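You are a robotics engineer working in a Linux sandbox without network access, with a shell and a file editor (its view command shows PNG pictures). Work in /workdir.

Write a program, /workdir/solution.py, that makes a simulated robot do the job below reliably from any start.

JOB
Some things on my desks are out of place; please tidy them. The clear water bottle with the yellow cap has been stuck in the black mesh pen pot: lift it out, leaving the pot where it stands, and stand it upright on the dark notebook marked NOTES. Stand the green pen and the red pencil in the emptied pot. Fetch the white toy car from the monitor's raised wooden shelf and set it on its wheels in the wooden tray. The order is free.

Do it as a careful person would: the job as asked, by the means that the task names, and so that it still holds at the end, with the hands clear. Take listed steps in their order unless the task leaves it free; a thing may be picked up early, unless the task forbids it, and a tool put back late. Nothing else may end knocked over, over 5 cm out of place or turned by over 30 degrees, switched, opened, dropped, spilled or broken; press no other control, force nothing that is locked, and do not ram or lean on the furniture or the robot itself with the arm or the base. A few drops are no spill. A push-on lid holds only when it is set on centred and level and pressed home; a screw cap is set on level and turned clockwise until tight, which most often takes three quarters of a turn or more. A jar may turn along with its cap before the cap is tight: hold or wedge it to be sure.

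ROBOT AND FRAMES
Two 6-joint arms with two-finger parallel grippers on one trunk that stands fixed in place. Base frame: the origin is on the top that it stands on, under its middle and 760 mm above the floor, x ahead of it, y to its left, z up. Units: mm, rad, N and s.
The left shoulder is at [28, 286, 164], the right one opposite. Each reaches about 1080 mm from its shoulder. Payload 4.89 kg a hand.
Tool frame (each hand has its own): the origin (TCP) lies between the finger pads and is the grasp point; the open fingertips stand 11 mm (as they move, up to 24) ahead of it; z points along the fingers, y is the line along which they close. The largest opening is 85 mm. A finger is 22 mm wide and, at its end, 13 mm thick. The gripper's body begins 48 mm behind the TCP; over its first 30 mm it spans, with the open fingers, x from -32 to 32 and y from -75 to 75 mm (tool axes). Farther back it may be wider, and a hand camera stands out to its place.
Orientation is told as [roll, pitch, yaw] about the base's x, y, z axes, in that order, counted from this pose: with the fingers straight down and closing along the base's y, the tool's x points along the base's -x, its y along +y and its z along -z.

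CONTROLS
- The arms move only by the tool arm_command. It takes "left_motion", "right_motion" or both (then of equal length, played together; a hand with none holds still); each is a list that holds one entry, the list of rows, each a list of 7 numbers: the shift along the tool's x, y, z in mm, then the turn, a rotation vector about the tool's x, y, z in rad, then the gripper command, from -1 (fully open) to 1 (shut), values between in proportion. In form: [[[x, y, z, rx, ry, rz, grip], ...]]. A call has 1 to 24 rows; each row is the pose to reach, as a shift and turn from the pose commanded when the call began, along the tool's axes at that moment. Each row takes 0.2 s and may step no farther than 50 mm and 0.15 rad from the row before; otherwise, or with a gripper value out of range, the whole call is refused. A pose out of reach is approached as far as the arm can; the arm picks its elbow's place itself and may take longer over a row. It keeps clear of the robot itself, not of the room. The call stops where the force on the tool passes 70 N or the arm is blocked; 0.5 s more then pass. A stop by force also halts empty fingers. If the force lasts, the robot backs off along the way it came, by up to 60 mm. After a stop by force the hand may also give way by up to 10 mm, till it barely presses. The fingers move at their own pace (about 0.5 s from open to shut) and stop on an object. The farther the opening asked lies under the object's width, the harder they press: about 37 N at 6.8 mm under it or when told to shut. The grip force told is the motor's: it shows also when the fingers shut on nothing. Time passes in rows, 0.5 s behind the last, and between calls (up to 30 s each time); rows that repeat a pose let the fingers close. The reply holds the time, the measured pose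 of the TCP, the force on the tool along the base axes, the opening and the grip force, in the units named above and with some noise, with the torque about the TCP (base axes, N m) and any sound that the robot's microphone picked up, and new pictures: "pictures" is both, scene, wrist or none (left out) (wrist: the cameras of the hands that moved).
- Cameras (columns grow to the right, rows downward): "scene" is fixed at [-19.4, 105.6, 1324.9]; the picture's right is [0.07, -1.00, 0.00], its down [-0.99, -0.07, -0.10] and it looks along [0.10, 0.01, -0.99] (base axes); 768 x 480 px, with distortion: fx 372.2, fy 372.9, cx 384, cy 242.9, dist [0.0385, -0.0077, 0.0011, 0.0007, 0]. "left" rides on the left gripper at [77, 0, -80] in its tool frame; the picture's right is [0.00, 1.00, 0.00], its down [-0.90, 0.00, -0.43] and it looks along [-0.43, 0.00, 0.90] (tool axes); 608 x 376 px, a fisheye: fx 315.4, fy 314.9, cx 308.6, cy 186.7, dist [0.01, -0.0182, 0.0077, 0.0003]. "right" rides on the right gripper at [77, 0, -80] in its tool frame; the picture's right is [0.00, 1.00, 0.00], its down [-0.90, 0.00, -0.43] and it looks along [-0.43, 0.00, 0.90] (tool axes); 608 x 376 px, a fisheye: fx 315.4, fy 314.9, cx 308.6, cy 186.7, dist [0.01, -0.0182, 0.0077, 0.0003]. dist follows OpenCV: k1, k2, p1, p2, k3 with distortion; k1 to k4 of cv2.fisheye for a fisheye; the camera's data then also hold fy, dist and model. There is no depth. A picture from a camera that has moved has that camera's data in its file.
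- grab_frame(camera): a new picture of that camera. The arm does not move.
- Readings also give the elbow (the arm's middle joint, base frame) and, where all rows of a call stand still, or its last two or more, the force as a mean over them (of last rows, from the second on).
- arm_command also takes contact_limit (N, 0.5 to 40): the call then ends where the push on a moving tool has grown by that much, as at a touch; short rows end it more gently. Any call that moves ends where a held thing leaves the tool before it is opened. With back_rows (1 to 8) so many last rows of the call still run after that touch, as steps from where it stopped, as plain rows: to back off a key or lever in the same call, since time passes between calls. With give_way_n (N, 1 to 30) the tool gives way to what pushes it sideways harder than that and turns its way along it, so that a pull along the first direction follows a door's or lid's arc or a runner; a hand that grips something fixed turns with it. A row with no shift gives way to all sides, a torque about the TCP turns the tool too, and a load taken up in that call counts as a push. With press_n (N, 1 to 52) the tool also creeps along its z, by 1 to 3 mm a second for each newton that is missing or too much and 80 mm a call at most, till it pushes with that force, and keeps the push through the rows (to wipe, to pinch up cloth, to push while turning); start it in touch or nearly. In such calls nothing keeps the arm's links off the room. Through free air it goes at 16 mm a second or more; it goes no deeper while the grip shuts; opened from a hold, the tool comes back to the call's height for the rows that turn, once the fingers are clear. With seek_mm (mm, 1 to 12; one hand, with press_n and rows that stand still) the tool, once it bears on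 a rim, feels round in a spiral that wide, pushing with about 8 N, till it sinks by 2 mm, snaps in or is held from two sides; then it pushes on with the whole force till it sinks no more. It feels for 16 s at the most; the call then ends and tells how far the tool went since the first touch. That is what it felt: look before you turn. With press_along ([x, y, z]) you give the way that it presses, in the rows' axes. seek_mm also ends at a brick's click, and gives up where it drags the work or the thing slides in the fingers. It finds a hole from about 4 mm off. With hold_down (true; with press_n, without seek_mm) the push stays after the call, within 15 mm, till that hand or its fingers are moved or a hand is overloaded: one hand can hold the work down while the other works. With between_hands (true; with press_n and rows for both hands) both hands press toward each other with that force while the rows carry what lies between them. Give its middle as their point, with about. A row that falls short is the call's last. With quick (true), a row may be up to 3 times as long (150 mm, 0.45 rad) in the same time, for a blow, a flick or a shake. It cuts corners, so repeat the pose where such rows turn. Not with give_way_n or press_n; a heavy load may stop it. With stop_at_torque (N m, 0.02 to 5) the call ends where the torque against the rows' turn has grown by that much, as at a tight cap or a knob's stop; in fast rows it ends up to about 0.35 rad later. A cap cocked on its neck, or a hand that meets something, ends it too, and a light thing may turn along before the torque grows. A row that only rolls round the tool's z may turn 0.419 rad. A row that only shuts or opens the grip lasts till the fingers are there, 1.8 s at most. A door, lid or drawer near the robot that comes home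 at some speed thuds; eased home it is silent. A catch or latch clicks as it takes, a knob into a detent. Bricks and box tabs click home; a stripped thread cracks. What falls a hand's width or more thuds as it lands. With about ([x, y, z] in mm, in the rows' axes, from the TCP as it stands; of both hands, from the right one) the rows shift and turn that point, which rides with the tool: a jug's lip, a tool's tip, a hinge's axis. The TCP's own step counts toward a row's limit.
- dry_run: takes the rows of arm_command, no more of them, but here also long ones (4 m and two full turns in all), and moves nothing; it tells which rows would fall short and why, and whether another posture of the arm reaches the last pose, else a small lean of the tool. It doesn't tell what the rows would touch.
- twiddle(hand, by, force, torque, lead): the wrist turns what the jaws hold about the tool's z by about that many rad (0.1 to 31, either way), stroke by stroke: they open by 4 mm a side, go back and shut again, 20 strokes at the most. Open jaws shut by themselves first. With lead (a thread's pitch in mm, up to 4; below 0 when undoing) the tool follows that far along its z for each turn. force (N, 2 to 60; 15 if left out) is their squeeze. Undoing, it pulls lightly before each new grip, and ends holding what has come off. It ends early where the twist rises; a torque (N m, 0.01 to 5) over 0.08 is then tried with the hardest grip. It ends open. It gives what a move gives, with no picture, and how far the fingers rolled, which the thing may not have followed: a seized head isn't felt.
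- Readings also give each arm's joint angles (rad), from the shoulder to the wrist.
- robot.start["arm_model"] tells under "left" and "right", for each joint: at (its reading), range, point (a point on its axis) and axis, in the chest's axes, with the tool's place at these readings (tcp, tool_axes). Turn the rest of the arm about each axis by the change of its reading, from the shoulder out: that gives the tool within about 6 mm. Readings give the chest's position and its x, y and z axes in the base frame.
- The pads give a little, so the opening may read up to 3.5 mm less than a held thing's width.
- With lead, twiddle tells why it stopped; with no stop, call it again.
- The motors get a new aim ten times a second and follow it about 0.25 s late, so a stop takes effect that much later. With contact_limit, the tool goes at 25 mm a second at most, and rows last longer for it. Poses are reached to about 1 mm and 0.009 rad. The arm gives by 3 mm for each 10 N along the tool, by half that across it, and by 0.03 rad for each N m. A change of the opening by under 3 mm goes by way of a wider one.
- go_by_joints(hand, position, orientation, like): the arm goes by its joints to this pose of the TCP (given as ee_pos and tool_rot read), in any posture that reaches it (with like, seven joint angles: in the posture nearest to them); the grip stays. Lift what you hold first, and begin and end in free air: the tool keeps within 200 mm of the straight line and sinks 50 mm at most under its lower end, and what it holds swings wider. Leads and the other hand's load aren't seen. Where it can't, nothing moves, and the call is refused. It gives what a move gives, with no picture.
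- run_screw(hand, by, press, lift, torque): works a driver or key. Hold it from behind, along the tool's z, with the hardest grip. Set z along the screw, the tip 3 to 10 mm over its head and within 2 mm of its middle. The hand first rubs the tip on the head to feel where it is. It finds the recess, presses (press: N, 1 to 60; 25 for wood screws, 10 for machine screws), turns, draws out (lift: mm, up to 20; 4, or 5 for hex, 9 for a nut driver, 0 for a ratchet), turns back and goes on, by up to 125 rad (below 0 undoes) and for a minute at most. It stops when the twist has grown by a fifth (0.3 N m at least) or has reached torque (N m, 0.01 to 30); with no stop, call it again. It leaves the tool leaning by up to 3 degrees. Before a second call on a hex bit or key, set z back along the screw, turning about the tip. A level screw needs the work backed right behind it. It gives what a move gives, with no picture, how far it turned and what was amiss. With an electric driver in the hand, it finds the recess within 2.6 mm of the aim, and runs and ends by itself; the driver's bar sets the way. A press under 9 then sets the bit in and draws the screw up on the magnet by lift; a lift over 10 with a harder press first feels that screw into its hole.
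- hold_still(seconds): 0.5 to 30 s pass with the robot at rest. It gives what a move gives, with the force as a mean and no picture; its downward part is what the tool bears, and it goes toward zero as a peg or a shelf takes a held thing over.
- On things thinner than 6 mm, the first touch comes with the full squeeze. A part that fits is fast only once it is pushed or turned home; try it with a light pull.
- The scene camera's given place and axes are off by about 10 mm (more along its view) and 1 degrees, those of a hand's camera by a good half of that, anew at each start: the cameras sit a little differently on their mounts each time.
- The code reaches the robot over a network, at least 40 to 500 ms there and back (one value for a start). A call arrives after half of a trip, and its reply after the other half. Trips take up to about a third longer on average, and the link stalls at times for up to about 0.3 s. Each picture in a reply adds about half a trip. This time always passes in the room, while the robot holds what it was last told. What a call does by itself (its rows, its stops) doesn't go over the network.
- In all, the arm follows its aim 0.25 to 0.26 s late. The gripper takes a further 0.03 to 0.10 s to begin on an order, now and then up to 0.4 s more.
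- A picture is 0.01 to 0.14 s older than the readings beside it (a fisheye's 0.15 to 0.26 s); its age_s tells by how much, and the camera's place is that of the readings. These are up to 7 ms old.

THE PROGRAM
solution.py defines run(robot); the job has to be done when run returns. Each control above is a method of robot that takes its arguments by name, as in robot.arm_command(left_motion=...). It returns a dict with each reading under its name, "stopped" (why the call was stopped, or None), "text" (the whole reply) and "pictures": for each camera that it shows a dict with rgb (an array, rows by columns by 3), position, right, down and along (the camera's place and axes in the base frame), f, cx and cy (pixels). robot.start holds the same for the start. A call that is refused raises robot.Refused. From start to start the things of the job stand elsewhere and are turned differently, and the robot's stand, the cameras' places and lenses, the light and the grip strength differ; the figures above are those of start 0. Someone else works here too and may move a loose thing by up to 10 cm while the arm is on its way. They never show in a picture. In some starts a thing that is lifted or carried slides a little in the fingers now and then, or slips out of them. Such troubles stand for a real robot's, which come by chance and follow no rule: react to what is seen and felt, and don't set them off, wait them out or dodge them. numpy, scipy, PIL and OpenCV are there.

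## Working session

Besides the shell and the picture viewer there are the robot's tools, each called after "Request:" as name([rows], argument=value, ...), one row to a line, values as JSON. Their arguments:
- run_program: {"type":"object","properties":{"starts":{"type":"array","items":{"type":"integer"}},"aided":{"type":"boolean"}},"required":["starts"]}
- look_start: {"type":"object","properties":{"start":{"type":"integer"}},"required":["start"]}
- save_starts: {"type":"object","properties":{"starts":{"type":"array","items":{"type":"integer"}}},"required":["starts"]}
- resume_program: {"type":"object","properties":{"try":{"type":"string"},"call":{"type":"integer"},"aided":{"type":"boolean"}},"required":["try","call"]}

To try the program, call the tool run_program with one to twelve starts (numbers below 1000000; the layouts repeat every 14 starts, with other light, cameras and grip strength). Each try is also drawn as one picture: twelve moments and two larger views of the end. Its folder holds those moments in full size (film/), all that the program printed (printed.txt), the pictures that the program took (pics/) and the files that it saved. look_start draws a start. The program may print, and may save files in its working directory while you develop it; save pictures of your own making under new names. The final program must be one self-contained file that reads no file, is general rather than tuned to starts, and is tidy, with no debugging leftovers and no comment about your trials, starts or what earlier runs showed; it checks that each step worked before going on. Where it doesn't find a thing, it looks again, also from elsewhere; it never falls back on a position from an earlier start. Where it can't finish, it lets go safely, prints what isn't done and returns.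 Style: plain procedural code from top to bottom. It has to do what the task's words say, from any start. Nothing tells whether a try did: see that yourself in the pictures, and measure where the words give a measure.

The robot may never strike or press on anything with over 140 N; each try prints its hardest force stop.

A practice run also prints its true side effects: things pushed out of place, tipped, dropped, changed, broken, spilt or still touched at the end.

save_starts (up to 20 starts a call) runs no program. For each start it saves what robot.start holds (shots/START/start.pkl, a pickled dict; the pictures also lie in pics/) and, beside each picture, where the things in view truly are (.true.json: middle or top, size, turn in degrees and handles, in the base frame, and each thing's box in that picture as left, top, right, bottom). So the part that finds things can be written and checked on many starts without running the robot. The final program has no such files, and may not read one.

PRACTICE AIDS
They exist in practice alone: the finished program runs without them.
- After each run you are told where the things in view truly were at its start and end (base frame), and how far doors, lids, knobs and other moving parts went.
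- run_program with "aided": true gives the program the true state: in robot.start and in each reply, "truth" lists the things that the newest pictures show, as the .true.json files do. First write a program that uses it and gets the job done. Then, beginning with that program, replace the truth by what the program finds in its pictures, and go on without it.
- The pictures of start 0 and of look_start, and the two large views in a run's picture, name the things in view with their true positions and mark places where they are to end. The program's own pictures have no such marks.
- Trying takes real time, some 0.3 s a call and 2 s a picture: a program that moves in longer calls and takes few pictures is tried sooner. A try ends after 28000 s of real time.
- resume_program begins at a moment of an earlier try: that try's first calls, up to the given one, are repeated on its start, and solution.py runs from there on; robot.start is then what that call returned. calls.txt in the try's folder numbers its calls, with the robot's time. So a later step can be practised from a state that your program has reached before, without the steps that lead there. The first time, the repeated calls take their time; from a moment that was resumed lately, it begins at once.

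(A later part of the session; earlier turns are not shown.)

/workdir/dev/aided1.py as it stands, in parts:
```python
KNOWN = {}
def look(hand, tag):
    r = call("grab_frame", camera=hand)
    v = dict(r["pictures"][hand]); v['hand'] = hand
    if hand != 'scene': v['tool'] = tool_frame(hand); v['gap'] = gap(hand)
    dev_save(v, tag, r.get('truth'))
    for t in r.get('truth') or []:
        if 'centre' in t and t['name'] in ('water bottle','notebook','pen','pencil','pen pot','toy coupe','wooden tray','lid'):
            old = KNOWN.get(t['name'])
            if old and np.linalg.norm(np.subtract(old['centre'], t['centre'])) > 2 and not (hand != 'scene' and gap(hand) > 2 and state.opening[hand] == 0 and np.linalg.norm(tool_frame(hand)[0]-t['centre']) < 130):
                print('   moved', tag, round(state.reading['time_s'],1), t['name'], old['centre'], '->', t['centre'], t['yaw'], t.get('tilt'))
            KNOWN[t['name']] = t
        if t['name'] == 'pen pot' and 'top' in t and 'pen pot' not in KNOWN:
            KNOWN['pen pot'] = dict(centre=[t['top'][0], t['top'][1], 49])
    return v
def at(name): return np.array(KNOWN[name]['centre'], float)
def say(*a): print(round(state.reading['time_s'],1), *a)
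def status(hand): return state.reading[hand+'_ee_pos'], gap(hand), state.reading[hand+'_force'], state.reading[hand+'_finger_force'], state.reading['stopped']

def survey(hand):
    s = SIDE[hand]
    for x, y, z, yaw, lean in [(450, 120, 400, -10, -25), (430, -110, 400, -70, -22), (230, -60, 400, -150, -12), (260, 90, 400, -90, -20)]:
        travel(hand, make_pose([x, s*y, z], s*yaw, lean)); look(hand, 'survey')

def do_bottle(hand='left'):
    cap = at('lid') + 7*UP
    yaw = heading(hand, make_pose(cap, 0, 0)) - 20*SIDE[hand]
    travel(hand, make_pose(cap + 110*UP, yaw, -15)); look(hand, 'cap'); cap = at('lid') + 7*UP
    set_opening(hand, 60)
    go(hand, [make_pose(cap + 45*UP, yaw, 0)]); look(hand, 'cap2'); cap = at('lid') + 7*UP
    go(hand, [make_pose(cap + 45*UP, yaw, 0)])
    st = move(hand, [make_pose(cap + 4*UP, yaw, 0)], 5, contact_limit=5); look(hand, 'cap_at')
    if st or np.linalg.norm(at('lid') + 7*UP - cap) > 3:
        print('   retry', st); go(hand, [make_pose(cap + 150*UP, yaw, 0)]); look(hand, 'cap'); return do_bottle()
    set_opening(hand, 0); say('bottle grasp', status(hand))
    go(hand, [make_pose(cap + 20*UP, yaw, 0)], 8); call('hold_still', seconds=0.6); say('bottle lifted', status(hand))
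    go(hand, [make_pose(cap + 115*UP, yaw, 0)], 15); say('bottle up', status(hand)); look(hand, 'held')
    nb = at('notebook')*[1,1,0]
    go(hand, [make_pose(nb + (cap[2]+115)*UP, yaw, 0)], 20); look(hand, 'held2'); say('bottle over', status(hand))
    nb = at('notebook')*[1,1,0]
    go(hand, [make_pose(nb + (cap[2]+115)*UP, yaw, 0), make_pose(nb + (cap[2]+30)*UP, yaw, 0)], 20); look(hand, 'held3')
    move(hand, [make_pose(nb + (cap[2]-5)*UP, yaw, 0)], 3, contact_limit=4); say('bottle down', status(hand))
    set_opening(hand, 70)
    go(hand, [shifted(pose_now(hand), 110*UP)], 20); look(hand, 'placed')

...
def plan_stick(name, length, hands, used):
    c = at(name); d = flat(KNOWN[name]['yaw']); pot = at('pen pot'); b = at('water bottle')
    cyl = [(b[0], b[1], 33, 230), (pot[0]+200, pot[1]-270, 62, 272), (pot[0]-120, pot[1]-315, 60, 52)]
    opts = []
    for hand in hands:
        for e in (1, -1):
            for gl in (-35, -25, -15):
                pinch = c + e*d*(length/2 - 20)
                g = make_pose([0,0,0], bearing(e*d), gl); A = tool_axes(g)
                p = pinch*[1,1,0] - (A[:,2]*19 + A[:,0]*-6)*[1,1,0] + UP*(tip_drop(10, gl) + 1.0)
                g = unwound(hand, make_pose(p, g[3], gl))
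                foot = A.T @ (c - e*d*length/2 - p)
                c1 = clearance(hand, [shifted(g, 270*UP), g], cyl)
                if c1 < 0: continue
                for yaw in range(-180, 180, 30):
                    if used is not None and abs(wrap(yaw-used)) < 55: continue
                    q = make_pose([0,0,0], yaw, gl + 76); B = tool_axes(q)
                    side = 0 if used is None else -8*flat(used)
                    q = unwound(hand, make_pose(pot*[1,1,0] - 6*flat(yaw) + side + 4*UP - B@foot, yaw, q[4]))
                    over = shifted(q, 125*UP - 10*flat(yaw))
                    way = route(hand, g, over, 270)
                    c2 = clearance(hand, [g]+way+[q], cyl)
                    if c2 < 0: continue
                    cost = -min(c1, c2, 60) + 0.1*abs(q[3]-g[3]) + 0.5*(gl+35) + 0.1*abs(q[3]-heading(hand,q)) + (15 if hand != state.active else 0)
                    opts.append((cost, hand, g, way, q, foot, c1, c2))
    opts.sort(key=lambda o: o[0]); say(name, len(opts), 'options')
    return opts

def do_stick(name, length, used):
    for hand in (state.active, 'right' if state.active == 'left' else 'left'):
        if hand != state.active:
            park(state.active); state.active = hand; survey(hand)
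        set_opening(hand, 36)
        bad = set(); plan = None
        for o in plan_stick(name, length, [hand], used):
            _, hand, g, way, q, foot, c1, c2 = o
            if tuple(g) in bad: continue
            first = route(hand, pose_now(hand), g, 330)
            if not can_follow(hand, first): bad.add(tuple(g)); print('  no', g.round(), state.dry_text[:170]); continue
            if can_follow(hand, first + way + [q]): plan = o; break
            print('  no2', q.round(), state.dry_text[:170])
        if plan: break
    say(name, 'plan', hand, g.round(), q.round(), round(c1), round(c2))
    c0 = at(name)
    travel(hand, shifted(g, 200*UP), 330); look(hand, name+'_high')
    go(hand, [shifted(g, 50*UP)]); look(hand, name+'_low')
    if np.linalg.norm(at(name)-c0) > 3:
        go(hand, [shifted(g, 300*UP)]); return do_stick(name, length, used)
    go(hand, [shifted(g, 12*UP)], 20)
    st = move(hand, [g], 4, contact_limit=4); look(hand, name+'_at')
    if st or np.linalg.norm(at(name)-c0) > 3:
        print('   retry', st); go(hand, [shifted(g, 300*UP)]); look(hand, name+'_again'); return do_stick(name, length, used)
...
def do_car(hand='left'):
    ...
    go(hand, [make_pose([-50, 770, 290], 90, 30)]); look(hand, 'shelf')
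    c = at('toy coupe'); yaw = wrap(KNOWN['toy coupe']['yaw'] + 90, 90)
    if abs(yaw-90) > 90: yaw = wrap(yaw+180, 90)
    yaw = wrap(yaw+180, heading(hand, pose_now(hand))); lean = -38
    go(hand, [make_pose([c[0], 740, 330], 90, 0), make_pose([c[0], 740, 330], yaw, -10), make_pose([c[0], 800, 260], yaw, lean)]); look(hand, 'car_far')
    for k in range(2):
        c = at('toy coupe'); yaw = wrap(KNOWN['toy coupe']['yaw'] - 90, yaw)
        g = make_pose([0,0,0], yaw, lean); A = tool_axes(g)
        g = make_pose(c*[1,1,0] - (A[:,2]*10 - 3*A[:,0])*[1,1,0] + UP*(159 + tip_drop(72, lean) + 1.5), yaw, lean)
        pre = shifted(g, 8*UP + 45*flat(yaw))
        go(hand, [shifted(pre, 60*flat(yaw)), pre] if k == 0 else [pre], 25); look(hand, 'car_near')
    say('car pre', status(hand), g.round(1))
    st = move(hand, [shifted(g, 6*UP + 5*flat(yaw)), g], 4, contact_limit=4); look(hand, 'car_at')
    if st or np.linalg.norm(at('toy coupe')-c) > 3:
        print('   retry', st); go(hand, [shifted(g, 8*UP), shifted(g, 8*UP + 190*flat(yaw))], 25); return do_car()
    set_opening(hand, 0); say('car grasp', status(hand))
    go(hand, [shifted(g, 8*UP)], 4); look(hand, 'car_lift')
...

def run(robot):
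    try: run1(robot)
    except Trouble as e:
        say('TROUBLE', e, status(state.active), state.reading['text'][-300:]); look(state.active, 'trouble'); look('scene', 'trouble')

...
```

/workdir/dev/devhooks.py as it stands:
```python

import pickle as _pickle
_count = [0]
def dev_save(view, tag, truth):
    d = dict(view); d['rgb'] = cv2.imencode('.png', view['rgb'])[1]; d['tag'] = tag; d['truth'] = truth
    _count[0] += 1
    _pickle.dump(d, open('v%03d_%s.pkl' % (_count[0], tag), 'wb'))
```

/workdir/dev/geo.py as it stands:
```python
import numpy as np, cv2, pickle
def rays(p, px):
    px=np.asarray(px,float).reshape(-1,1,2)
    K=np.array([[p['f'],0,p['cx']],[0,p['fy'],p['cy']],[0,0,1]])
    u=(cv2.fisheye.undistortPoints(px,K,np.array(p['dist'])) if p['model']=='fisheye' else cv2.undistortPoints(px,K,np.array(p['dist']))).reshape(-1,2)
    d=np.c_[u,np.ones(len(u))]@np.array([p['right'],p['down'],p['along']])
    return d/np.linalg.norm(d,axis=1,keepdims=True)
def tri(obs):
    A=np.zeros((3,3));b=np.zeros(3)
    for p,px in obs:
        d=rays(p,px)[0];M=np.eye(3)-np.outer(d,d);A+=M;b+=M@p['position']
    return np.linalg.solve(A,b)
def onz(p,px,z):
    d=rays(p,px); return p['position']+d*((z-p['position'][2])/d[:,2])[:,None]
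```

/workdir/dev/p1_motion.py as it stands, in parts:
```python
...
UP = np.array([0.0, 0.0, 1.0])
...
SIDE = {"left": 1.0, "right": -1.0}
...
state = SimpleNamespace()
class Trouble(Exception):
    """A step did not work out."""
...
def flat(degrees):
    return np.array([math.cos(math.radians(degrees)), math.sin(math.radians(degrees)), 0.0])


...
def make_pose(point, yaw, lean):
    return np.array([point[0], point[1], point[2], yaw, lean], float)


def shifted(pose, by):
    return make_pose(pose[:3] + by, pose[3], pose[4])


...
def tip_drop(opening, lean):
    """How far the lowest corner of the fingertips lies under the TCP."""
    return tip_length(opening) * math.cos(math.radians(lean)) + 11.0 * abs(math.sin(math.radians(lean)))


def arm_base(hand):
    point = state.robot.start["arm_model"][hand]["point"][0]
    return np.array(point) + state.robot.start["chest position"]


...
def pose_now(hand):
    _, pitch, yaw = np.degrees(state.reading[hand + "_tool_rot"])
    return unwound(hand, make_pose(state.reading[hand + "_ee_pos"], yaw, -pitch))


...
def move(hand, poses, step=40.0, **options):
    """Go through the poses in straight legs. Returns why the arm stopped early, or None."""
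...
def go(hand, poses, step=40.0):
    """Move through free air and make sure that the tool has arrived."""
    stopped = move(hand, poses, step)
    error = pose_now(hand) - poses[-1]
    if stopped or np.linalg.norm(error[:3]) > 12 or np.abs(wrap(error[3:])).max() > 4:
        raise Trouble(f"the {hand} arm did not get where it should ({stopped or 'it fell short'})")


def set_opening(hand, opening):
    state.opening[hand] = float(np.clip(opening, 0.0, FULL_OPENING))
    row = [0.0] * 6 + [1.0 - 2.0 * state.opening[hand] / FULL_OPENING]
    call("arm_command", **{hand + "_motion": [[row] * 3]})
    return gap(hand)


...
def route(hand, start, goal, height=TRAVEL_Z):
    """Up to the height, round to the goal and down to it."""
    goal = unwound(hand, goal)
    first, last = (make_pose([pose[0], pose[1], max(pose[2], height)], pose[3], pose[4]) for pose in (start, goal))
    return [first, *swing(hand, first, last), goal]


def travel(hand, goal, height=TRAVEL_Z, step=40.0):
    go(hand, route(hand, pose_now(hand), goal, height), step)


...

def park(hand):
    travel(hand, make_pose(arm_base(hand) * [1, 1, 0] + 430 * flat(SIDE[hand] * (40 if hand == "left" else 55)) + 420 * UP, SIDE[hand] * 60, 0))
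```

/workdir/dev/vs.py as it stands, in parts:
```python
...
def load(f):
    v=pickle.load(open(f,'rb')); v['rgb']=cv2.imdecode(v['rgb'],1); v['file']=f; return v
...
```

```bash
cd /workdir/dev; python3 - <<'EOF'
from geo import *
p=pickle.load(open('../shots/0/start.pkl','rb'))['pictures']['scene']
k=1/2.4
print('mic base',onz(p,[[610*k,280*k]],-740))
print('desk corners',onz(p,np.array([[690,670],[640,492],[400,478],[1590,750],[950,215],[1420,250],[700,490]])*k,0).round())
q=pickle.load(open('../shots/19/start.pkl','rb'))['pictures']['scene']
print('desk1 19',onz(q,[[333,100],[305,260],[308,360],[140,258]],0).round())
s=open('p1_motion.py').read()
s=s[:s.index('def park')]+'''def park(hand):
    """Swing an arm out to its own side, which also turns its shoulder away from the middle of the desk."""
    direction, radius = (50.0, 480.0) if hand == "left" else (-85.0, 600.0)
    travel(hand, make_pose(arm_base(hand) * [1, 1, 0] + radius * flat(direction) + 420 * UP, direction, 0))
'''
open('p1_motion.py','w').write(s)
s=open('aided1.py').read()
s=s.replace("pinch = c + e*d*(length/2 - 20)","pinch = c + e*d*(length/2 - 35)")
s=s.replace("(A[:,2]*19 + A[:,0]*-6)*[1,1,0] + UP*(tip_drop(10, gl) + 1.0)","(A[:,2]*24 + A[:,0]*-11)*[1,1,0] + UP*(tip_drop(10, gl) + 0.3)")
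s=s.replace("c*[1,1,0] - (A[:,2]*10 - 3*A[:,0])*[1,1,0] + UP*(159 + tip_drop(72, lean) + 1.5)","c*[1,1,0] + UP*(159 + tip_drop(72, lean) + 0.5)")
s=s.replace("""            first = route(hand, pose_now(hand), g, 330)
""","""            first = route(hand, pose_now(hand), shifted(g, 200*UP), 330) + [g]
""")
s=s.replace("""        if plan: break
""","""        if plan: break
    else: raise Trouble('no plan')
""")
s=s.replace("def say(*a): print(round(state.reading['time_s'],1), *a)","_log = open('log.txt', 'w')\ndef print(*a):\n    _log.write(' '.join(map(str, a)) + '\\n'); _log.flush()\ndef say(*a): print(round(state.reading['time_s'],1), *a)")
s=s[:s.index('def run(robot)')]+'''
def guard(f, *a):
    try: return f(*a)
    except Trouble as e:
        h = state.active
        say('TROUBLE', f.__name__, e, status(h), 'thud' in state.reading['text']); look(h, 'trouble'); look('scene', 'trouble')
        p = pose_now(h)
        if p[1] > 700: move(h, [make_pose([p[0], min(p[1], 790), p[2]], p[3], p[4])]); p = pose_now(h)
        move(h, [make_pose([p[0], p[1], 400], p[3], p[4])]); set_opening(h, 85); look(h, 'trouble2')
        if p[1] < 500: survey(h)
        print({k: (v['centre'], v.get('yaw'), v.get('tilt')) for k, v in KNOWN.items()})
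def run(robot):
    state.robot, state.reading, state.opening, state.active = robot, robot.start, {"left": 85.0, "right": 85.0}, 'left'
    for hand in SIDE:
        p = pose_now(hand); go(hand, [make_pose([p[0], p[1], 420], p[3], p[4])])
    park('right')
    survey('left')
    guard(do_bottle)
    pot = at('pen pot')*[1,1,0]
    travel('left', make_pose(pot + 310*UP, pose_now('left')[3], -20), 330); look('left', 'pot')
    go('left', [make_pose(pot + 310*UP + 70*flat(120), pose_now('left')[3], -10)]); look('left', 'pot')
    used = guard(do_stick, 'pen', 142, None)
    guard(do_stick, 'pencil', 172, used)
    guard(do_car)
    travel('left', make_pose([450, 120, 400], -10, -25)); look('left', 'end'); travel('left', make_pose([430, -110, 400], -70, -22)); look('left', 'end')
'''
s=s.replace("say('bottle up', status(hand)); look(hand, 'held')","say('bottle up', status(hand)); look(hand, 'held'); print('     in hand bottle', (at('water bottle')-pose_now(hand)[:3]).round(1), KNOWN['water bottle']['tilt'])")
s=s.replace("look(hand, 'held3')","look(hand, 'held3'); print('     in hand bottle', (at('water bottle')-pose_now(hand)[:3]).round(1), KNOWN['water bottle']['tilt'])")
open('aided1.py','w').write(s)
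EOF
cat p1_motion.py devhooks.py aided1.py > ../solution.py
```

```text
mic base [[ 859.51657364  915.30703675 -740.        ]]
desk corners [[ -38.  446.    0.]
 [ 221.  547.    0.]
 [ 215.  903.    0.]
 [ -56. -857.    0.]
 [ 687.  113.    0.]
 [ 678. -606.    0.]
 [ 230.  458.    0.]]
desk1 19 [[626. 511.   0.]
 [190. 537.   0.]
 [-61. 500.   0.]
 [154. 961.   0.]]
```

Request:
run_program(starts=[4,5,6,7,8,9,10,11,12,13], aided=true)

```text
start 4: the program ran to its end; ended at 200 s after 124 calls; force stops 0; side effects: none; picture: runs/008_start4/film.png
truly, at the start (base frame, mm): water bottle middle [350.0, 50.0, 111.0], turned 0.0 degrees; notebook middle [390.0, -110.0, 7.0], turned -88.0 degrees; pen middle [112.0, 219.0, 5.0], turned -50.0 degrees; pen pot top [350.0, 50.0, 4.0], turned 0.0 degrees; pencil middle [120.0, -111.0, 4.0], turned 132.0 degrees; toy coupe middle [-103.0, 997.0, 167.0], turned 4.0 degrees; wooden tray top [480.0, 110.0, 6.0], turned 90.0 degrees; spray bottle trigger middle [513.0, -220.0, 225.0], turned to -0.0 degrees (shut 0.0, open 20.0); spray bottle middle [550.0, -220.0, 135.0], turned 0.0 degrees; power strip switch middle [602.0, 265.0, 40.0], turned to 12.0 degrees (shut -12.0, open 12.0); lid middle [350.0, 50.0, 214.0], turned 0.0 degrees; aa battery middle [451.0, 364.0, 7.0], turned 20.0 degrees; capo jaw middle [476.0, -260.0, 6.0], turned to -0.0 degrees (shut 0.0, open 25.0); guitar capo middle [462.0, -262.0, 6.0], turned 100.0 degrees; guitar string box middle [491.0, 468.0, 12.0], turned -81.0 degrees; bass string box middle [495.0, 468.0, 4.0], turned -90.0 degrees
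truly, at the end (base frame, mm): water bottle middle [393.0, -111.0, 120.0], turned -1.0 degrees; notebook middle [390.0, -110.0, 7.0], turned -88.0 degrees; pen middle [368.0, 38.0, 71.0], turned -27.0 degrees; pen pot top [350.0, 50.0, 4.0], turned 0.0 degrees; pencil middle [349.0, 35.0, 75.0], turned 85.0 degrees; toy coupe middle [463.0, 110.0, 18.0], turned 91.0 degrees; wooden tray top [480.0, 110.0, 6.0], turned 90.0 degrees; lid middle [393.0, -111.0, 223.0], turned -1.0 degrees; spray bottle trigger middle [513.0, -220.0, 225.0], turned to -0.0 degrees (shut 0.0, open 20.0); spray bottle middle [550.0, -220.0, 135.0], turned 0.0 degrees; pen pot middle [350.0, 50.0, 49.0], turned 0.0 degrees; drive gain knob middle [266.0, -248.0, 43.0], turned to 135.0 degrees (shut 0.0, open 270.0); guitar capo middle [462.0, -262.0, 6.0], turned 100.0 degrees; capo jaw middle [476.0, -260.0, 6.0], turned to -0.0 degrees (shut 0.0, open 25.0); drive tone knob middle [266.0, -282.0, 43.0], turned to 135.0 degrees (shut 0.0, open 270.0); patch lead plug middle [299.0, -281.0, 18.0], turned -90.0 degrees
truly, parts that move: spray bottle trigger turns from 0 (shut) to 20 (open) degrees: -0 at the start, -0 to -0 on the way, -0 at the end; power strip switch turns from -12 (shut) to 12 (open) degrees: 12 at the start, 12 to 12 on the way, 12 at the end; capo jaw turns from 0 (shut) to 25 (open) degrees: -0 at the start, -0 to -0 on the way, -0 at the end; tempo dial turns from 0 (shut) to 270 (open) degrees: 67.5 at the start, 67.5 to 67.5 on the way, 67.5 at the end; drive gain knob turns from 0 (shut) to 270 (open) degrees: 135 at the start, 135 to 135 on the way, 135 at the end; drive tone knob turns from 0 (shut) to 270 (open) degrees: 135 at the start, 135 to 135 on the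 way, 135 at the end; drive pedal footswitch slides from 0 (shut) to 2 (open) mm: -0 at the start, -0 to -0 on the way, -0 at the end; metronome switch turns from -12 (shut) to 12 (open) degrees: -12 at the start, -12 to -12 on the way, -12 at the end

start 5: the program ran to its end; ended at 159 s after 118 calls; force stops 0; side effects: car white tipped; car white was dropped, not set down; picture: runs/008_start5/film.png
truly, at the start (base frame, mm): water bottle middle [350.0, 0.0, 111.0], turned 0.0 degrees; notebook middle [390.0, -160.0, 7.0], turned -88.0 degrees; pen middle [135.0, 45.0, 5.0], turned -91.0 degrees; pen pot top [350.0, 0.0, 4.0], turned 0.0 degrees; pencil middle [207.0, -116.0, 4.0], turned 82.0 degrees; toy coupe middle [-103.0, 947.0, 167.0], turned 4.0 degrees; wooden tray top [480.0, 60.0, 6.0], turned 90.0 degrees; spray bottle trigger middle [513.0, -270.0, 225.0], turned to -0.0 degrees (shut 0.0, open 20.0); power strip switch middle [602.0, 215.0, 40.0], turned to 12.0 degrees (shut -12.0, open 12.0); spray bottle middle [550.0, -270.0, 135.0], turned 0.0 degrees; water dish middle [540.0, -400.0, 20.0], turned 0.0 degrees; wooden tray middle [480.0, 60.0, 23.0], turned 90.0 degrees; lid middle [350.0, 0.0, 214.0], turned 0.0 degrees; aa battery middle [451.0, 314.0, 7.0], turned 20.0 degrees; crumpled paper ball middle [499.0, -520.0, 16.0]; capo jaw middle [476.0, -310.0, 6.0], turned to -0.0 degrees (shut 0.0, open 25.0)
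truly, at the end (base frame, mm): water bottle middle [390.0, -161.0, 120.0], turned 0.0 degrees; notebook middle [390.0, -160.0, 7.0], turned -88.0 degrees; pen middle [360.0, -19.0, 71.0], turned -60.0 degrees; pen pot top [350.0, 0.0, 4.0], turned 0.0 degrees; pencil middle [367.0, 3.0, 76.0], turned -7.0 degrees; toy coupe middle [-154.0, 747.0, 12.0], turned 10.0 degrees; wooden tray top [480.0, 60.0, 6.0], turned 90.0 degrees; lid middle [390.0, -161.0, 223.0], turned 0.0 degrees; spray bottle trigger middle [513.0, -270.0, 225.0], turned to -0.0 degrees (shut 0.0, open 20.0); spray bottle middle [550.0, -270.0, 135.0], turned 0.0 degrees; pen pot middle [350.0, 0.0, 49.0], turned 0.0 degrees; wooden tray middle [480.0, 60.0, 23.0], turned 90.0 degrees; drive gain knob middle [266.0, -298.0, 43.0], turned to 135.0 degrees (shut 0.0, open 270.0); guitar capo middle [462.0, -312.0, 6.0], turned 100.0 degrees; capo jaw middle [476.0, -310.0, 6.0], turned to -0.0 degrees (shut 0.0, open 25.0)
truly, parts that move: spray bottle trigger turns from 0 (shut) to 20 (open) degrees: -0 at the start, -0 to -0 on the way, -0 at the end; power strip switch turns from -12 (shut) to 12 (open) degrees: 12 at the start, 12 to 12 on the way, 12 at the end; capo jaw turns from 0 (shut) to 25 (open) degrees: -0 at the start, -0 to -0 on the way, -0 at the end; tempo dial turns from 0 (shut) to 270 (open) degrees: 67.5 at the start, 67.5 to 67.5 on the way, 67.5 at the end; drive gain knob turns from 0 (shut) to 270 (open) degrees: 135 at the start, 135 to 135 on the way, 135 at the end; drive pedal footswitch slides from 0 (shut) to 2 (open) mm: -0 at the start, -0 to -0 on the way, -0 at the end; metronome switch turns from -12 (shut) to 12 (open) degrees: -12 at the start, -12 to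 -12 on the way, -12 at the end; drive tone knob turns from 0 (shut) to 270 (open) degrees: 135 at the start, 135 to 135 on the way, 135 at the end

start 6: the program ran to its end; ended at 276 s after 169 calls; force stops 0; side effects: car white was dropped, not set down; picture: runs/008_start6/film.png
truly, at the start (base frame, mm): water bottle middle [400.0, 0.0, 111.0], turned 0.0 degrees; notebook middle [440.0, -160.0, 7.0], turned -88.0 degrees; pen middle [220.0, -5.0, 5.0], turned 171.0 degrees; pen pot top [400.0, 0.0, 4.0], turned 0.0 degrees; pencil middle [78.0, -143.0, 4.0], turned 137.0 degrees; toy coupe middle [-53.0, 947.0, 167.0], turned 4.0 degrees; wooden tray top [530.0, 60.0, 6.0], turned 90.0 degrees; spray bottle trigger middle [563.0, -270.0, 225.0], turned to -0.0 degrees (shut 0.0, open 20.0); lid middle [400.0, 0.0, 214.0], turned 0.0 degrees; wooden tray middle [530.0, 60.0, 23.0], turned 90.0 degrees; power strip switch middle [652.0, 215.0, 40.0], turned to 12.0 degrees (shut -12.0, open 12.0); spray bottle middle [600.0, -270.0, 135.0], turned 0.0 degrees; pen pot middle [400.0, 0.0, 49.0], turned 0.0 degrees; harmonica middle [400.0, 200.0, 11.0], turned -105.0 degrees; aa battery middle [501.0, 314.0, 7.0], turned 20.0 degrees; sponge middle [290.0, 90.0, 16.0]
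truly, at the end (base frame, mm): water bottle middle [442.0, -164.0, 120.0], turned 0.0 degrees; notebook middle [440.0, -160.0, 7.0], turned -88.0 degrees; pen middle [398.0, -13.0, 64.0], turned 153.0 degrees; pen pot top [400.0, 0.0, 4.0], turned 0.0 degrees; pencil middle [386.0, -14.0, 77.0], turned 86.0 degrees; toy coupe middle [-19.0, 619.0, 12.0], turned 42.0 degrees; wooden tray top [530.0, 60.0, 6.0], turned 90.0 degrees; lid middle [442.0, -164.0, 223.0], turned 0.0 degrees; spray bottle trigger middle [563.0, -270.0, 225.0], turned to -0.0 degrees (shut 0.0, open 20.0); pen pot middle [400.0, 0.0, 49.0], turned 0.0 degrees; spray bottle middle [600.0, -270.0, 135.0], turned 0.0 degrees; drive gain knob middle [316.0, -298.0, 43.0], turned to 135.0 degrees (shut 0.0, open 270.0); wooden tray middle [530.0, 60.0, 23.0], turned 90.0 degrees; drive tone knob middle [316.0, -332.0, 43.0], turned to 135.0 degrees (shut 0.0, open 270.0); guitar capo middle [512.0, -312.0, 6.0], turned 100.0 degrees; patch lead plug middle [349.0, -331.0, 18.0], turned -90.0 degrees
truly, parts that move: spray bottle trigger turns from 0 (shut) to 20 (open) degrees: -0 at the start, -0 to -0 on the way, -0 at the end; power strip switch turns from -12 (shut) to 12 (open) degrees: 12 at the start, 12 to 12 on the way, 12 at the end; capo jaw turns from 0 (shut) to 25 (open) degrees: -0 at the start, -0 to -0 on the way, -0 at the end; tempo dial turns from 0 (shut) to 270 (open) degrees: 67.5 at the start, 67.5 to 67.5 on the way, 67.5 at the end; metronome switch turns from -12 (shut) to 12 (open) degrees: -12 at the start, -12 to -12 on the way, -12 at the end; drive gain knob turns from 0 (shut) to 270 (open) degrees: 135 at the start, 135 to 135 on the way, 135 at the end; drive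 tone knob turns from 0 (shut) to 270 (open) degrees: 135 at the start, 135 to 135 on the way, 135 at the end; drive pedal footswitch slides from 0 (shut) to 2 (open) mm: -0 at the start, -0 to -0 on the way, -0 at the end

start 7: the program ran to its end; ended at 202 s after 123 calls; force stops 0; side effects: none; picture: runs/008_start7/film.png
truly, at the start (base frame, mm): water bottle middle [400.0, 0.0, 111.0], turned 0.0 degrees; notebook middle [440.0, -160.0, 7.0], turned -88.0 degrees; pen middle [101.0, 114.0, 5.0], turned 46.0 degrees; pencil middle [192.0, -90.0, 4.0], turned -136.0 degrees; toy coupe middle [-53.0, 947.0, 167.0], turned 4.0 degrees; wooden tray top [530.0, 60.0, 6.0], turned 90.0 degrees; spray bottle trigger middle [563.0, -270.0, 225.0], turned to -0.0 degrees (shut 0.0, open 20.0); spray bottle middle [600.0, -270.0, 135.0], turned 0.0 degrees; lid middle [400.0, 0.0, 214.0], turned 0.0 degrees; guitar capo middle [512.0, -312.0, 6.0], turned 100.0 degrees; capo jaw middle [526.0, -310.0, 6.0], turned to -0.0 degrees (shut 0.0, open 25.0); power strip switch middle [652.0, 215.0, 40.0], turned to 12.0 degrees (shut -12.0, open 12.0); drive gain knob middle [316.0, -298.0, 43.0], turned to 135.0 degrees (shut 0.0, open 270.0); aa battery middle [501.0, 314.0, 7.0], turned 20.0 degrees; harmonica middle [400.0, 200.0, 11.0], turned -105.0 degrees; drive tone knob middle [316.0, -332.0, 43.0], turned to 135.0 degrees (shut 0.0, open 270.0)
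truly, at the end (base frame, mm): water bottle middle [441.0, -160.0, 120.0], turned 0.0 degrees; notebook middle [440.0, -160.0, 7.0], turned -88.0 degrees; pen middle [410.0, -2.0, 63.0], turned 105.0 degrees; pen pot top [400.0, 0.0, 4.0], turned 0.0 degrees; pencil middle [414.0, 13.0, 76.0], turned -174.0 degrees; toy coupe middle [513.0, 60.0, 18.0], turned 90.0 degrees; wooden tray top [530.0, 60.0, 6.0], turned 90.0 degrees; lid middle [441.0, -160.0, 223.0], turned 0.0 degrees; spray bottle trigger middle [563.0, -270.0, 225.0], turned to -0.0 degrees (shut 0.0, open 20.0); pen pot middle [400.0, 0.0, 49.0], turned 0.0 degrees; spray bottle middle [600.0, -270.0, 135.0], turned 0.0 degrees; drive gain knob middle [316.0, -298.0, 43.0], turned to 135.0 degrees (shut 0.0, open 270.0); drive tone knob middle [316.0, -332.0, 43.0], turned to 135.0 degrees (shut 0.0, open 270.0); wooden tray middle [530.0, 60.0, 23.0], turned 90.0 degrees; guitar capo middle [512.0, -312.0, 6.0], turned 100.0 degrees; patch lead plug middle [349.0, -331.0, 18.0], turned -90.0 degrees
truly, parts that move: spray bottle trigger turns from 0 (shut) to 20 (open) degrees: -0 at the start, -0 to -0 on the way, -0 at the end; capo jaw turns from 0 (shut) to 25 (open) degrees: -0 at the start, -0 to -0 on the way, -0 at the end; power strip switch turns from -12 (shut) to 12 (open) degrees: 12 at the start, 12 to 12 on the way, 12 at the end; drive gain knob turns from 0 (shut) to 270 (open) degrees: 135 at the start, 135 to 135 on the way, 135 at the end; drive tone knob turns from 0 (shut) to 270 (open) degrees: 135 at the start, 135 to 135 on the way, 135 at the end; tempo dial turns from 0 (shut) to 270 (open) degrees: 67.5 at the start, 67.5 to 67.5 on the way, 67.5 at the end; metronome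 switch turns from -12 (shut) to 12 (open) degrees: -12 at the start, -12 to -12 on the way, -12 at the end; drive pedal footswitch slides from 0 (shut) to 2 (open) mm: -0 at the start, -0 to -0 on the way, -0 at the end

start 8: the program ran to its end; ended at 168 s after 117 calls; force stops 0; side effects: car white was dropped, not set down; picture: runs/008_start8/film.png
truly, at the start (base frame, mm): water bottle middle [350.0, 0.0, 111.0], turned 0.0 degrees; notebook middle [390.0, -160.0, 7.0], turned -88.0 degrees; pen middle [61.0, 133.0, 5.0], turned 17.0 degrees; pencil middle [219.0, -89.0, 4.0], turned 91.0 degrees; toy coupe middle [-103.0, 947.0, 167.0], turned 4.0 degrees; wooden tray top [480.0, 60.0, 6.0], turned 90.0 degrees; spray bottle trigger middle [513.0, -270.0, 225.0], turned to -0.0 degrees (shut 0.0, open 20.0); lid middle [350.0, 0.0, 214.0], turned 0.0 degrees; spray bottle middle [550.0, -270.0, 135.0], turned 0.0 degrees; guitar capo middle [462.0, -312.0, 6.0], turned 100.0 degrees; capo jaw middle [476.0, -310.0, 6.0], turned to -0.0 degrees (shut 0.0, open 25.0); pen pot middle [350.0, 0.0, 49.0], turned 0.0 degrees; power strip switch middle [602.0, 215.0, 40.0], turned to 12.0 degrees (shut -12.0, open 12.0); drive gain knob middle [266.0, -298.0, 43.0], turned to 135.0 degrees (shut 0.0, open 270.0); patch lead plug middle [299.0, -331.0, 18.0], turned -90.0 degrees; drive tone knob middle [266.0, -332.0, 43.0], turned to 135.0 degrees (shut 0.0, open 270.0)
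truly, at the end (base frame, mm): water bottle middle [391.0, -161.0, 120.0], turned 0.0 degrees; notebook middle [390.0, -160.0, 7.0], turned -88.0 degrees; pen middle [367.0, -12.0, 71.0], turned -27.0 degrees; pen pot top [350.0, 1.0, 4.0], turned 0.0 degrees; pencil middle [351.0, -14.0, 75.0], turned 91.0 degrees; toy coupe middle [50.0, 794.0, 12.0], turned -98.0 degrees; wooden tray top [480.0, 60.0, 6.0], turned 90.0 degrees; lid middle [391.0, -161.0, 223.0], turned 0.0 degrees; spray bottle trigger middle [513.0, -270.0, 225.0], turned to -0.0 degrees (shut 0.0, open 20.0); spray bottle middle [550.0, -270.0, 135.0], turned 0.0 degrees; pen pot middle [350.0, 1.0, 49.0], turned 0.0 degrees; wooden tray middle [480.0, 60.0, 23.0], turned 90.0 degrees; drive gain knob middle [266.0, -298.0, 43.0], turned to 135.0 degrees (shut 0.0, open 270.0); guitar capo middle [462.0, -312.0, 6.0], turned 100.0 degrees; capo jaw middle [476.0, -310.0, 6.0], turned to -0.0 degrees (shut 0.0, open 25.0)
truly, parts that move: spray bottle trigger turns from 0 (shut) to 20 (open) degrees: -0 at the start, -0 to -0 on the way, -0 at the end; capo jaw turns from 0 (shut) to 25 (open) degrees: -0 at the start, -0 to -0 on the way, -0 at the end; power strip switch turns from -12 (shut) to 12 (open) degrees: 12 at the start, 12 to 12 on the way, 12 at the end; drive gain knob turns from 0 (shut) to 270 (open) degrees: 135 at the start, 135 to 135 on the way, 135 at the end; drive tone knob turns from 0 (shut) to 270 (open) degrees: 135 at the start, 135 to 135 on the way, 135 at the end; tempo dial turns from 0 (shut) to 270 (open) degrees: 67.5 at the start, 67.5 to 67.5 on the way, 67.5 at the end; drive pedal footswitch slides from 0 (shut) to 2 (open) mm: -0 at the start, -0 to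 -0 on the way, -0 at the end; metronome switch turns from -12 (shut) to 12 (open) degrees: -12 at the start, -12 to -12 on the way, -12 at the end

start 9: the program ran to its end; ended at 203 s after 127 calls; force stops 0; side effects: none; picture: runs/008_start9/film.png
truly, at the start (base frame, mm): water bottle middle [400.0, 0.0, 111.0], turned 0.0 degrees; notebook middle [440.0, -160.0, 7.0], turned -88.0 degrees; pen middle [98.0, 39.0, 5.0], turned 92.0 degrees; pen pot top [400.0, 0.0, 4.0], turned 0.0 degrees; pencil middle [292.0, -161.0, 4.0], turned 105.0 degrees; toy coupe middle [-53.0, 947.0, 167.0], turned 4.0 degrees; wooden tray top [530.0, 60.0, 6.0], turned 90.0 degrees; spray bottle trigger middle [563.0, -270.0, 225.0], turned to -0.0 degrees (shut 0.0, open 20.0); lid middle [400.0, 0.0, 214.0], turned 0.0 degrees; wooden tray middle [530.0, 60.0, 23.0], turned 90.0 degrees; power strip switch middle [652.0, 215.0, 40.0], turned to 12.0 degrees (shut -12.0, open 12.0); spray bottle middle [600.0, -270.0, 135.0], turned 0.0 degrees; pen pot middle [400.0, 0.0, 49.0], turned 0.0 degrees; harmonica middle [400.0, 200.0, 11.0], turned -105.0 degrees; aa battery middle [501.0, 314.0, 7.0], turned 20.0 degrees; water dish middle [590.0, -400.0, 20.0], turned 0.0 degrees
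truly, at the end (base frame, mm): water bottle middle [440.0, -160.0, 120.0], turned 0.0 degrees; notebook middle [440.0, -160.0, 7.0], turned -88.0 degrees; pen middle [417.0, -11.0, 71.0], turned -31.0 degrees; pen pot top [400.0, 0.0, 4.0], turned 0.0 degrees; pencil middle [413.0, 10.0, 76.0], turned 28.0 degrees; toy coupe middle [514.0, 61.0, 18.0], turned 91.0 degrees; wooden tray top [530.0, 60.0, 6.0], turned 90.0 degrees; lid middle [440.0, -160.0, 223.0], turned 0.0 degrees; spray bottle trigger middle [563.0, -270.0, 225.0], turned to -0.0 degrees (shut 0.0, open 20.0); pen pot middle [400.0, 0.0, 49.0], turned 0.0 degrees; spray bottle middle [600.0, -270.0, 135.0], turned 0.0 degrees; drive gain knob middle [316.0, -298.0, 43.0], turned to 135.0 degrees (shut 0.0, open 270.0); wooden tray middle [530.0, 60.0, 23.0], turned 90.0 degrees; drive tone knob middle [316.0, -332.0, 43.0], turned to 135.0 degrees (shut 0.0, open 270.0); guitar capo middle [512.0, -312.0, 6.0], turned 100.0 degrees; patch lead plug middle [349.0, -331.0, 18.0], turned -90.0 degrees
truly, parts that move: spray bottle trigger turns from 0 (shut) to 20 (open) degrees: -0 at the start, -0 to -0 on the way, -0 at the end; power strip switch turns from -12 (shut) to 12 (open) degrees: 12 at the start, 12 to 12 on the way, 12 at the end; capo jaw turns from 0 (shut) to 25 (open) degrees: -0 at the start, -0 to -0 on the way, -0 at the end; tempo dial turns from 0 (shut) to 270 (open) degrees: 67.5 at the start, 67.5 to 67.5 on the way, 67.5 at the end; metronome switch turns from -12 (shut) to 12 (open) degrees: -12 at the start, -12 to -12 on the way, -12 at the end; drive gain knob turns from 0 (shut) to 270 (open) degrees: 135 at the start, 135 to 135 on the way, 135 at the end; drive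 tone knob turns from 0 (shut) to 270 (open) degrees: 135 at the start, 135 to 135 on the way, 135 at the end; drive pedal footswitch slides from 0 (shut) to 2 (open) mm: -0 at the start, -0 to -0 on the way, -0 at the end

start 10: the program ran to its end; ended at 200 s after 122 calls; force stops 0; side effects: none; picture: runs/008_start10/film.png
truly, at the start (base frame, mm): water bottle middle [400.0, 0.0, 111.0], turned 0.0 degrees; notebook middle [440.0, -160.0, 7.0], turned -88.0 degrees; pen middle [109.0, -22.0, 5.0], turned 115.0 degrees; pen pot top [400.0, 0.0, 4.0], turned 0.0 degrees; pencil middle [249.0, -132.0, 4.0], turned 94.0 degrees; toy coupe middle [-53.0, 947.0, 167.0], turned 4.0 degrees; wooden tray top [530.0, 60.0, 6.0], turned 90.0 degrees; spray bottle trigger middle [563.0, -270.0, 225.0], turned to -0.0 degrees (shut 0.0, open 20.0); lid middle [400.0, 0.0, 214.0], turned 0.0 degrees; wooden tray middle [530.0, 60.0, 23.0], turned 90.0 degrees; spray bottle middle [600.0, -270.0, 135.0], turned 0.0 degrees; power strip switch middle [652.0, 215.0, 40.0], turned to 12.0 degrees (shut -12.0, open 12.0); pen pot middle [400.0, 0.0, 49.0], turned 0.0 degrees; harmonica middle [400.0, 200.0, 11.0], turned -105.0 degrees; guitar capo middle [512.0, -312.0, 6.0], turned 100.0 degrees; drive gain knob middle [316.0, -298.0, 43.0], turned to 135.0 degrees (shut 0.0, open 270.0)
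truly, at the end (base frame, mm): water bottle middle [442.0, -160.0, 120.0], turned 0.0 degrees; notebook middle [440.0, -160.0, 7.0], turned -88.0 degrees; pen middle [415.0, 2.0, 64.0], turned 116.0 degrees; pen pot top [400.0, 0.0, 4.0], turned 0.0 degrees; pencil middle [414.0, 10.0, 76.0], turned 12.0 degrees; toy coupe middle [514.0, 60.0, 18.0], turned 90.0 degrees; wooden tray top [530.0, 60.0, 6.0], turned 90.0 degrees; lid middle [442.0, -160.0, 223.0], turned 0.0 degrees; spray bottle trigger middle [563.0, -270.0, 225.0], turned to -0.0 degrees (shut 0.0, open 20.0); pen pot middle [400.0, 0.0, 49.0], turned 0.0 degrees; spray bottle middle [600.0, -270.0, 135.0], turned 0.0 degrees; drive gain knob middle [316.0, -298.0, 43.0], turned to 135.0 degrees (shut 0.0, open 270.0); drive tone knob middle [316.0, -332.0, 43.0], turned to 135.0 degrees (shut 0.0, open 270.0); wooden tray middle [530.0, 60.0, 23.0], turned 90.0 degrees; guitar capo middle [512.0, -312.0, 6.0], turned 100.0 degrees; patch lead plug middle [349.0, -331.0, 18.0], turned -90.0 degrees
truly, parts that move: spray bottle trigger turns from 0 (shut) to 20 (open) degrees: -0 at the start, -0 to -0 on the way, -0 at the end; power strip switch turns from -12 (shut) to 12 (open) degrees: 12 at the start, 12 to 12 on the way, 12 at the end; drive gain knob turns from 0 (shut) to 270 (open) degrees: 135 at the start, 135 to 135 on the way, 135 at the end; capo jaw turns from 0 (shut) to 25 (open) degrees: -0 at the start, -0 to -0 on the way, -0 at the end; drive tone knob turns from 0 (shut) to 270 (open) degrees: 135 at the start, 135 to 135 on the way, 135 at the end; tempo dial turns from 0 (shut) to 270 (open) degrees: 67.5 at the start, 67.5 to 67.5 on the way, 67.5 at the end; metronome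 switch turns from -12 (shut) to 12 (open) degrees: -12 at the start, -12 to -12 on the way, -12 at the end; drive pedal footswitch slides from 0 (shut) to 2 (open) mm: -0 at the start, -0 to -0 on the way, -0 at the end

start 11: the program ran to its end; ended at 226 s after 158 calls; force stops 0; side effects: car white was dropped, not set down; picture: runs/008_start11/film.png
truly, at the start (base frame, mm): water bottle middle [400.0, 0.0, 111.0], turned 0.0 degrees; notebook middle [440.0, -160.0, 7.0], turned -88.0 degrees; pen middle [260.0, -50.0, 5.0], turned 96.0 degrees; pen pot top [400.0, 0.0, 4.0], turned 0.0 degrees; pencil middle [152.0, -84.0, 4.0], turned 145.0 degrees; toy coupe middle [-53.0, 947.0, 167.0], turned 4.0 degrees; wooden tray top [530.0, 60.0, 6.0], turned 90.0 degrees; spray bottle trigger middle [563.0, -270.0, 225.0], turned to -0.0 degrees (shut 0.0, open 20.0); spray bottle middle [600.0, -270.0, 135.0], turned 0.0 degrees; power strip switch middle [652.0, 215.0, 40.0], turned to 12.0 degrees (shut -12.0, open 12.0); water dish middle [590.0, -400.0, 20.0], turned 0.0 degrees; capo jaw middle [526.0, -310.0, 6.0], turned to -0.0 degrees (shut 0.0, open 25.0); guitar capo middle [512.0, -312.0, 6.0], turned 100.0 degrees; aa battery middle [501.0, 314.0, 7.0], turned 20.0 degrees; wooden tray middle [530.0, 60.0, 23.0], turned 90.0 degrees; crumpled paper ball middle [549.0, -520.0, 16.0]
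truly, at the end (base frame, mm): water bottle middle [442.0, -160.0, 120.0], turned -1.0 degrees; notebook middle [440.0, -160.0, 7.0], turned -88.0 degrees; pen middle [404.0, -4.0, 62.0], turned 120.0 degrees; pen pot top [400.0, 0.0, 4.0], turned 0.0 degrees; pencil middle [420.0, -9.0, 79.0], turned 135.0 degrees; toy coupe middle [74.0, 807.0, 12.0], turned -22.0 degrees; wooden tray top [530.0, 60.0, 6.0], turned 90.0 degrees; lid middle [442.0, -160.0, 223.0], turned -1.0 degrees; spray bottle trigger middle [563.0, -270.0, 225.0], turned to -0.0 degrees (shut 0.0, open 20.0); pen pot middle [400.0, 0.0, 49.0], turned 0.0 degrees; spray bottle middle [600.0, -270.0, 135.0], turned 0.0 degrees; drive gain knob middle [316.0, -298.0, 43.0], turned to 135.0 degrees (shut 0.0, open 270.0); drive tone knob middle [316.0, -332.0, 43.0], turned to 135.0 degrees (shut 0.0, open 270.0); wooden tray middle [530.0, 60.0, 23.0], turned 90.0 degrees; guitar capo middle [512.0, -312.0, 6.0], turned 100.0 degrees; patch lead plug middle [349.0, -331.0, 18.0], turned -90.0 degrees
truly, parts that move: spray bottle trigger turns from 0 (shut) to 20 (open) degrees: -0 at the start, -0 to -0 on the way, -0 at the end; power strip switch turns from -12 (shut) to 12 (open) degrees: 12 at the start, 12 to 12 on the way, 12 at the end; capo jaw turns from 0 (shut) to 25 (open) degrees: -0 at the start, -0 to -0 on the way, -0 at the end; tempo dial turns from 0 (shut) to 270 (open) degrees: 67.5 at the start, 67.5 to 67.5 on the way, 67.5 at the end; metronome switch turns from -12 (shut) to 12 (open) degrees: -12 at the start, -12 to -12 on the way, -12 at the end; drive gain knob turns from 0 (shut) to 270 (open) degrees: 135 at the start, 135 to 135 on the way, 135 at the end;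 drive tone knob turns from 0 (shut) to 270 (open) degrees: 135 at the start, 135 to 135 on the way, 135 at the end; drive pedal footswitch slides from 0 (shut) to 2 (open) mm: -0 at the start, -0 to -0 on the way, -0 at the end

start 12: the program ran to its end; ended at 192 s after 122 calls; force stops 0; side effects: none; picture: runs/008_start12/film.png
truly, at the start (base frame, mm): water bottle middle [350.0, 50.0, 111.0], turned 0.0 degrees; notebook middle [390.0, -110.0, 7.0], turned -88.0 degrees; pen middle [245.0, -20.0, 5.0], turned 98.0 degrees; pen pot top [350.0, 50.0, 4.0], turned 0.0 degrees; pencil middle [125.0, -9.0, 4.0], turned 111.0 degrees; toy coupe middle [-103.0, 997.0, 167.0], turned 4.0 degrees; wooden tray top [480.0, 110.0, 6.0], turned 90.0 degrees; spray bottle trigger middle [513.0, -217.0, 226.0], turned to -0.0 degrees (shut 0.0, open 20.0); spray bottle middle [550.0, -218.0, 135.0], turned 1.0 degrees; lid middle [350.0, 50.0, 214.0], turned 0.0 degrees; power strip switch middle [602.0, 265.0, 40.0], turned to 12.0 degrees (shut -12.0, open 12.0); capo jaw middle [476.0, -260.0, 6.0], turned to -0.0 degrees (shut 0.0, open 25.0); wooden tray middle [480.0, 110.0, 23.0], turned 90.0 degrees; guitar capo middle [462.0, -262.0, 6.0], turned 100.0 degrees; water dish middle [540.0, -350.0, 20.0], turned 0.0 degrees; pen pot middle [350.0, 50.0, 49.0], turned 0.0 degrees
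truly, at the end (base frame, mm): water bottle middle [388.0, -107.0, 120.0], turned -1.0 degrees; notebook middle [390.0, -110.0, 7.0], turned -88.0 degrees; pen middle [367.0, 39.0, 71.0], turned -33.0 degrees; pen pot top [349.0, 51.0, 4.0], turned 0.0 degrees; pencil middle [348.0, 35.0, 74.0], turned 90.0 degrees; toy coupe middle [466.0, 111.0, 18.0], turned 90.0 degrees; wooden tray top [480.0, 110.0, 6.0], turned 90.0 degrees; lid middle [388.0, -107.0, 223.0], turned -1.0 degrees; spray bottle trigger middle [513.0, -221.0, 225.0], turned to -0.0 degrees (shut 0.0, open 20.0); spray bottle middle [550.0, -221.0, 135.0], turned 1.0 degrees; pen pot middle [349.0, 51.0, 49.0], turned 0.0 degrees; drive gain knob middle [266.0, -248.0, 43.0], turned to 135.0 degrees (shut 0.0, open 270.0); guitar capo middle [462.0, -262.0, 6.0], turned 100.0 degrees; capo jaw middle [476.0, -260.0, 6.0], turned to -0.0 degrees (shut 0.0, open 25.0); drive tone knob middle [266.0, -282.0, 43.0], turned to 135.0 degrees (shut 0.0, open 270.0); patch lead plug middle [299.0, -281.0, 18.0], turned -90.0 degrees
truly, parts that move: spray bottle trigger turns from 0 (shut) to 20 (open) degrees: -0 at the start, -0 to -0 on the way, -0 at the end; power strip switch turns from -12 (shut) to 12 (open) degrees: 12 at the start, 12 to 12 on the way, 12 at the end; capo jaw turns from 0 (shut) to 25 (open) degrees: -0 at the start, -0 to -0 on the way, -0 at the end; tempo dial turns from 0 (shut) to 270 (open) degrees: 67.5 at the start, 67.5 to 67.5 on the way, 67.5 at the end; drive gain knob turns from 0 (shut) to 270 (open) degrees: 135 at the start, 135 to 135 on the way, 135 at the end; drive tone knob turns from 0 (shut) to 270 (open) degrees: 135 at the start, 135 to 135 on the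 way, 135 at the end; drive pedal footswitch slides from 0 (shut) to 2 (open) mm: -0 at the start, -0 to -0 on the way, -0 at the end; metronome switch turns from -12 (shut) to 12 (open) degrees: -12 at the start, -12 to -12 on the way, -12 at the end

start 13: the program ran to its end; ended at 199 s after 119 calls; force stops 0; side effects: car white on the floor; car white was dropped, not set down; picture: runs/008_start13/film.png
truly, at the start (base frame, mm): water bottle middle [400.0, 0.0, 111.0], turned 0.0 degrees; notebook middle [416.0, -140.0, 7.0], turned -87.0 degrees; pen middle [79.0, -139.0, 5.0], turned 87.0 degrees; pen pot top [400.0, 0.0, 4.0], turned 0.0 degrees; pencil middle [165.0, 97.0, 4.0], turned -98.0 degrees; toy coupe middle [-53.0, 947.0, 167.0], turned 4.0 degrees; wooden tray top [530.0, 60.0, 6.0], turned 90.0 degrees; spray bottle trigger middle [563.0, -270.0, 225.0], turned to -0.0 degrees (shut 0.0, open 20.0); spray bottle middle [600.0, -270.0, 135.0], turned 0.0 degrees; power strip switch middle [652.0, 215.0, 40.0], turned to 12.0 degrees (shut -12.0, open 12.0); lid middle [400.0, 0.0, 214.0], turned 0.0 degrees; aa battery middle [501.0, 314.0, 7.0], turned 20.0 degrees; harmonica middle [400.0, 200.0, 11.0], turned -105.0 degrees; wooden tray middle [530.0, 60.0, 23.0], turned 90.0 degrees; guitar string box middle [541.0, 418.0, 12.0], turned -81.0 degrees; bass string box middle [545.0, 418.0, 4.0], turned -90.0 degrees
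truly, at the end (base frame, mm): water bottle middle [419.0, -140.0, 120.0], turned 0.0 degrees; notebook middle [416.0, -140.0, 7.0], turned -87.0 degrees; pen middle [398.0, -12.0, 63.0], turned 140.0 degrees; pen pot top [400.0, 0.0, 4.0], turned 0.0 degrees; pencil middle [387.0, -11.0, 77.0], turned -117.0 degrees; wooden tray top [530.0, 60.0, 6.0], turned 90.0 degrees; lid middle [419.0, -140.0, 223.0], turned 0.0 degrees; spray bottle trigger middle [563.0, -270.0, 225.0], turned to -0.0 degrees (shut 0.0, open 20.0); pen pot middle [400.0, 0.0, 49.0], turned 0.0 degrees; spray bottle middle [600.0, -270.0, 135.0], turned 0.0 degrees; drive gain knob middle [316.0, -298.0, 43.0], turned to 135.0 degrees (shut 0.0, open 270.0); wooden tray middle [530.0, 60.0, 23.0], turned 90.0 degrees; drive tone knob middle [316.0, -332.0, 43.0], turned to 135.0 degrees (shut 0.0, open 270.0); guitar capo middle [512.0, -312.0, 6.0], turned 100.0 degrees; patch lead plug middle [349.0, -331.0, 18.0], turned -90.0 degrees
truly, parts that move: spray bottle trigger turns from 0 (shut) to 20 (open) degrees: -0 at the start, -0 to -0 on the way, -0 at the end; power strip switch turns from -12 (shut) to 12 (open) degrees: 12 at the start, 12 to 12 on the way, 12 at the end; capo jaw turns from 0 (shut) to 25 (open) degrees: -0 at the start, -0 to -0 on the way, -0 at the end; drive gain knob turns from 0 (shut) to 270 (open) degrees: 135 at the start, 135 to 135 on the way, 135 at the end; drive tone knob turns from 0 (shut) to 270 (open) degrees: 135 at the start, 135 to 135 on the way, 135 at the end; tempo dial turns from 0 (shut) to 270 (open) degrees: 67.5 at the start, 67.5 to 67.5 on the way, 67.5 at the end; metronome switch turns from -12 (shut) to 12 (open) degrees: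 -12 at the start, -12 to -12 on the way, -12 at the end; drive pedal footswitch slides from 0 (shut) to 2 (open) mm: -0 at the start, -0 to -0 on the way, -0 at the end
```

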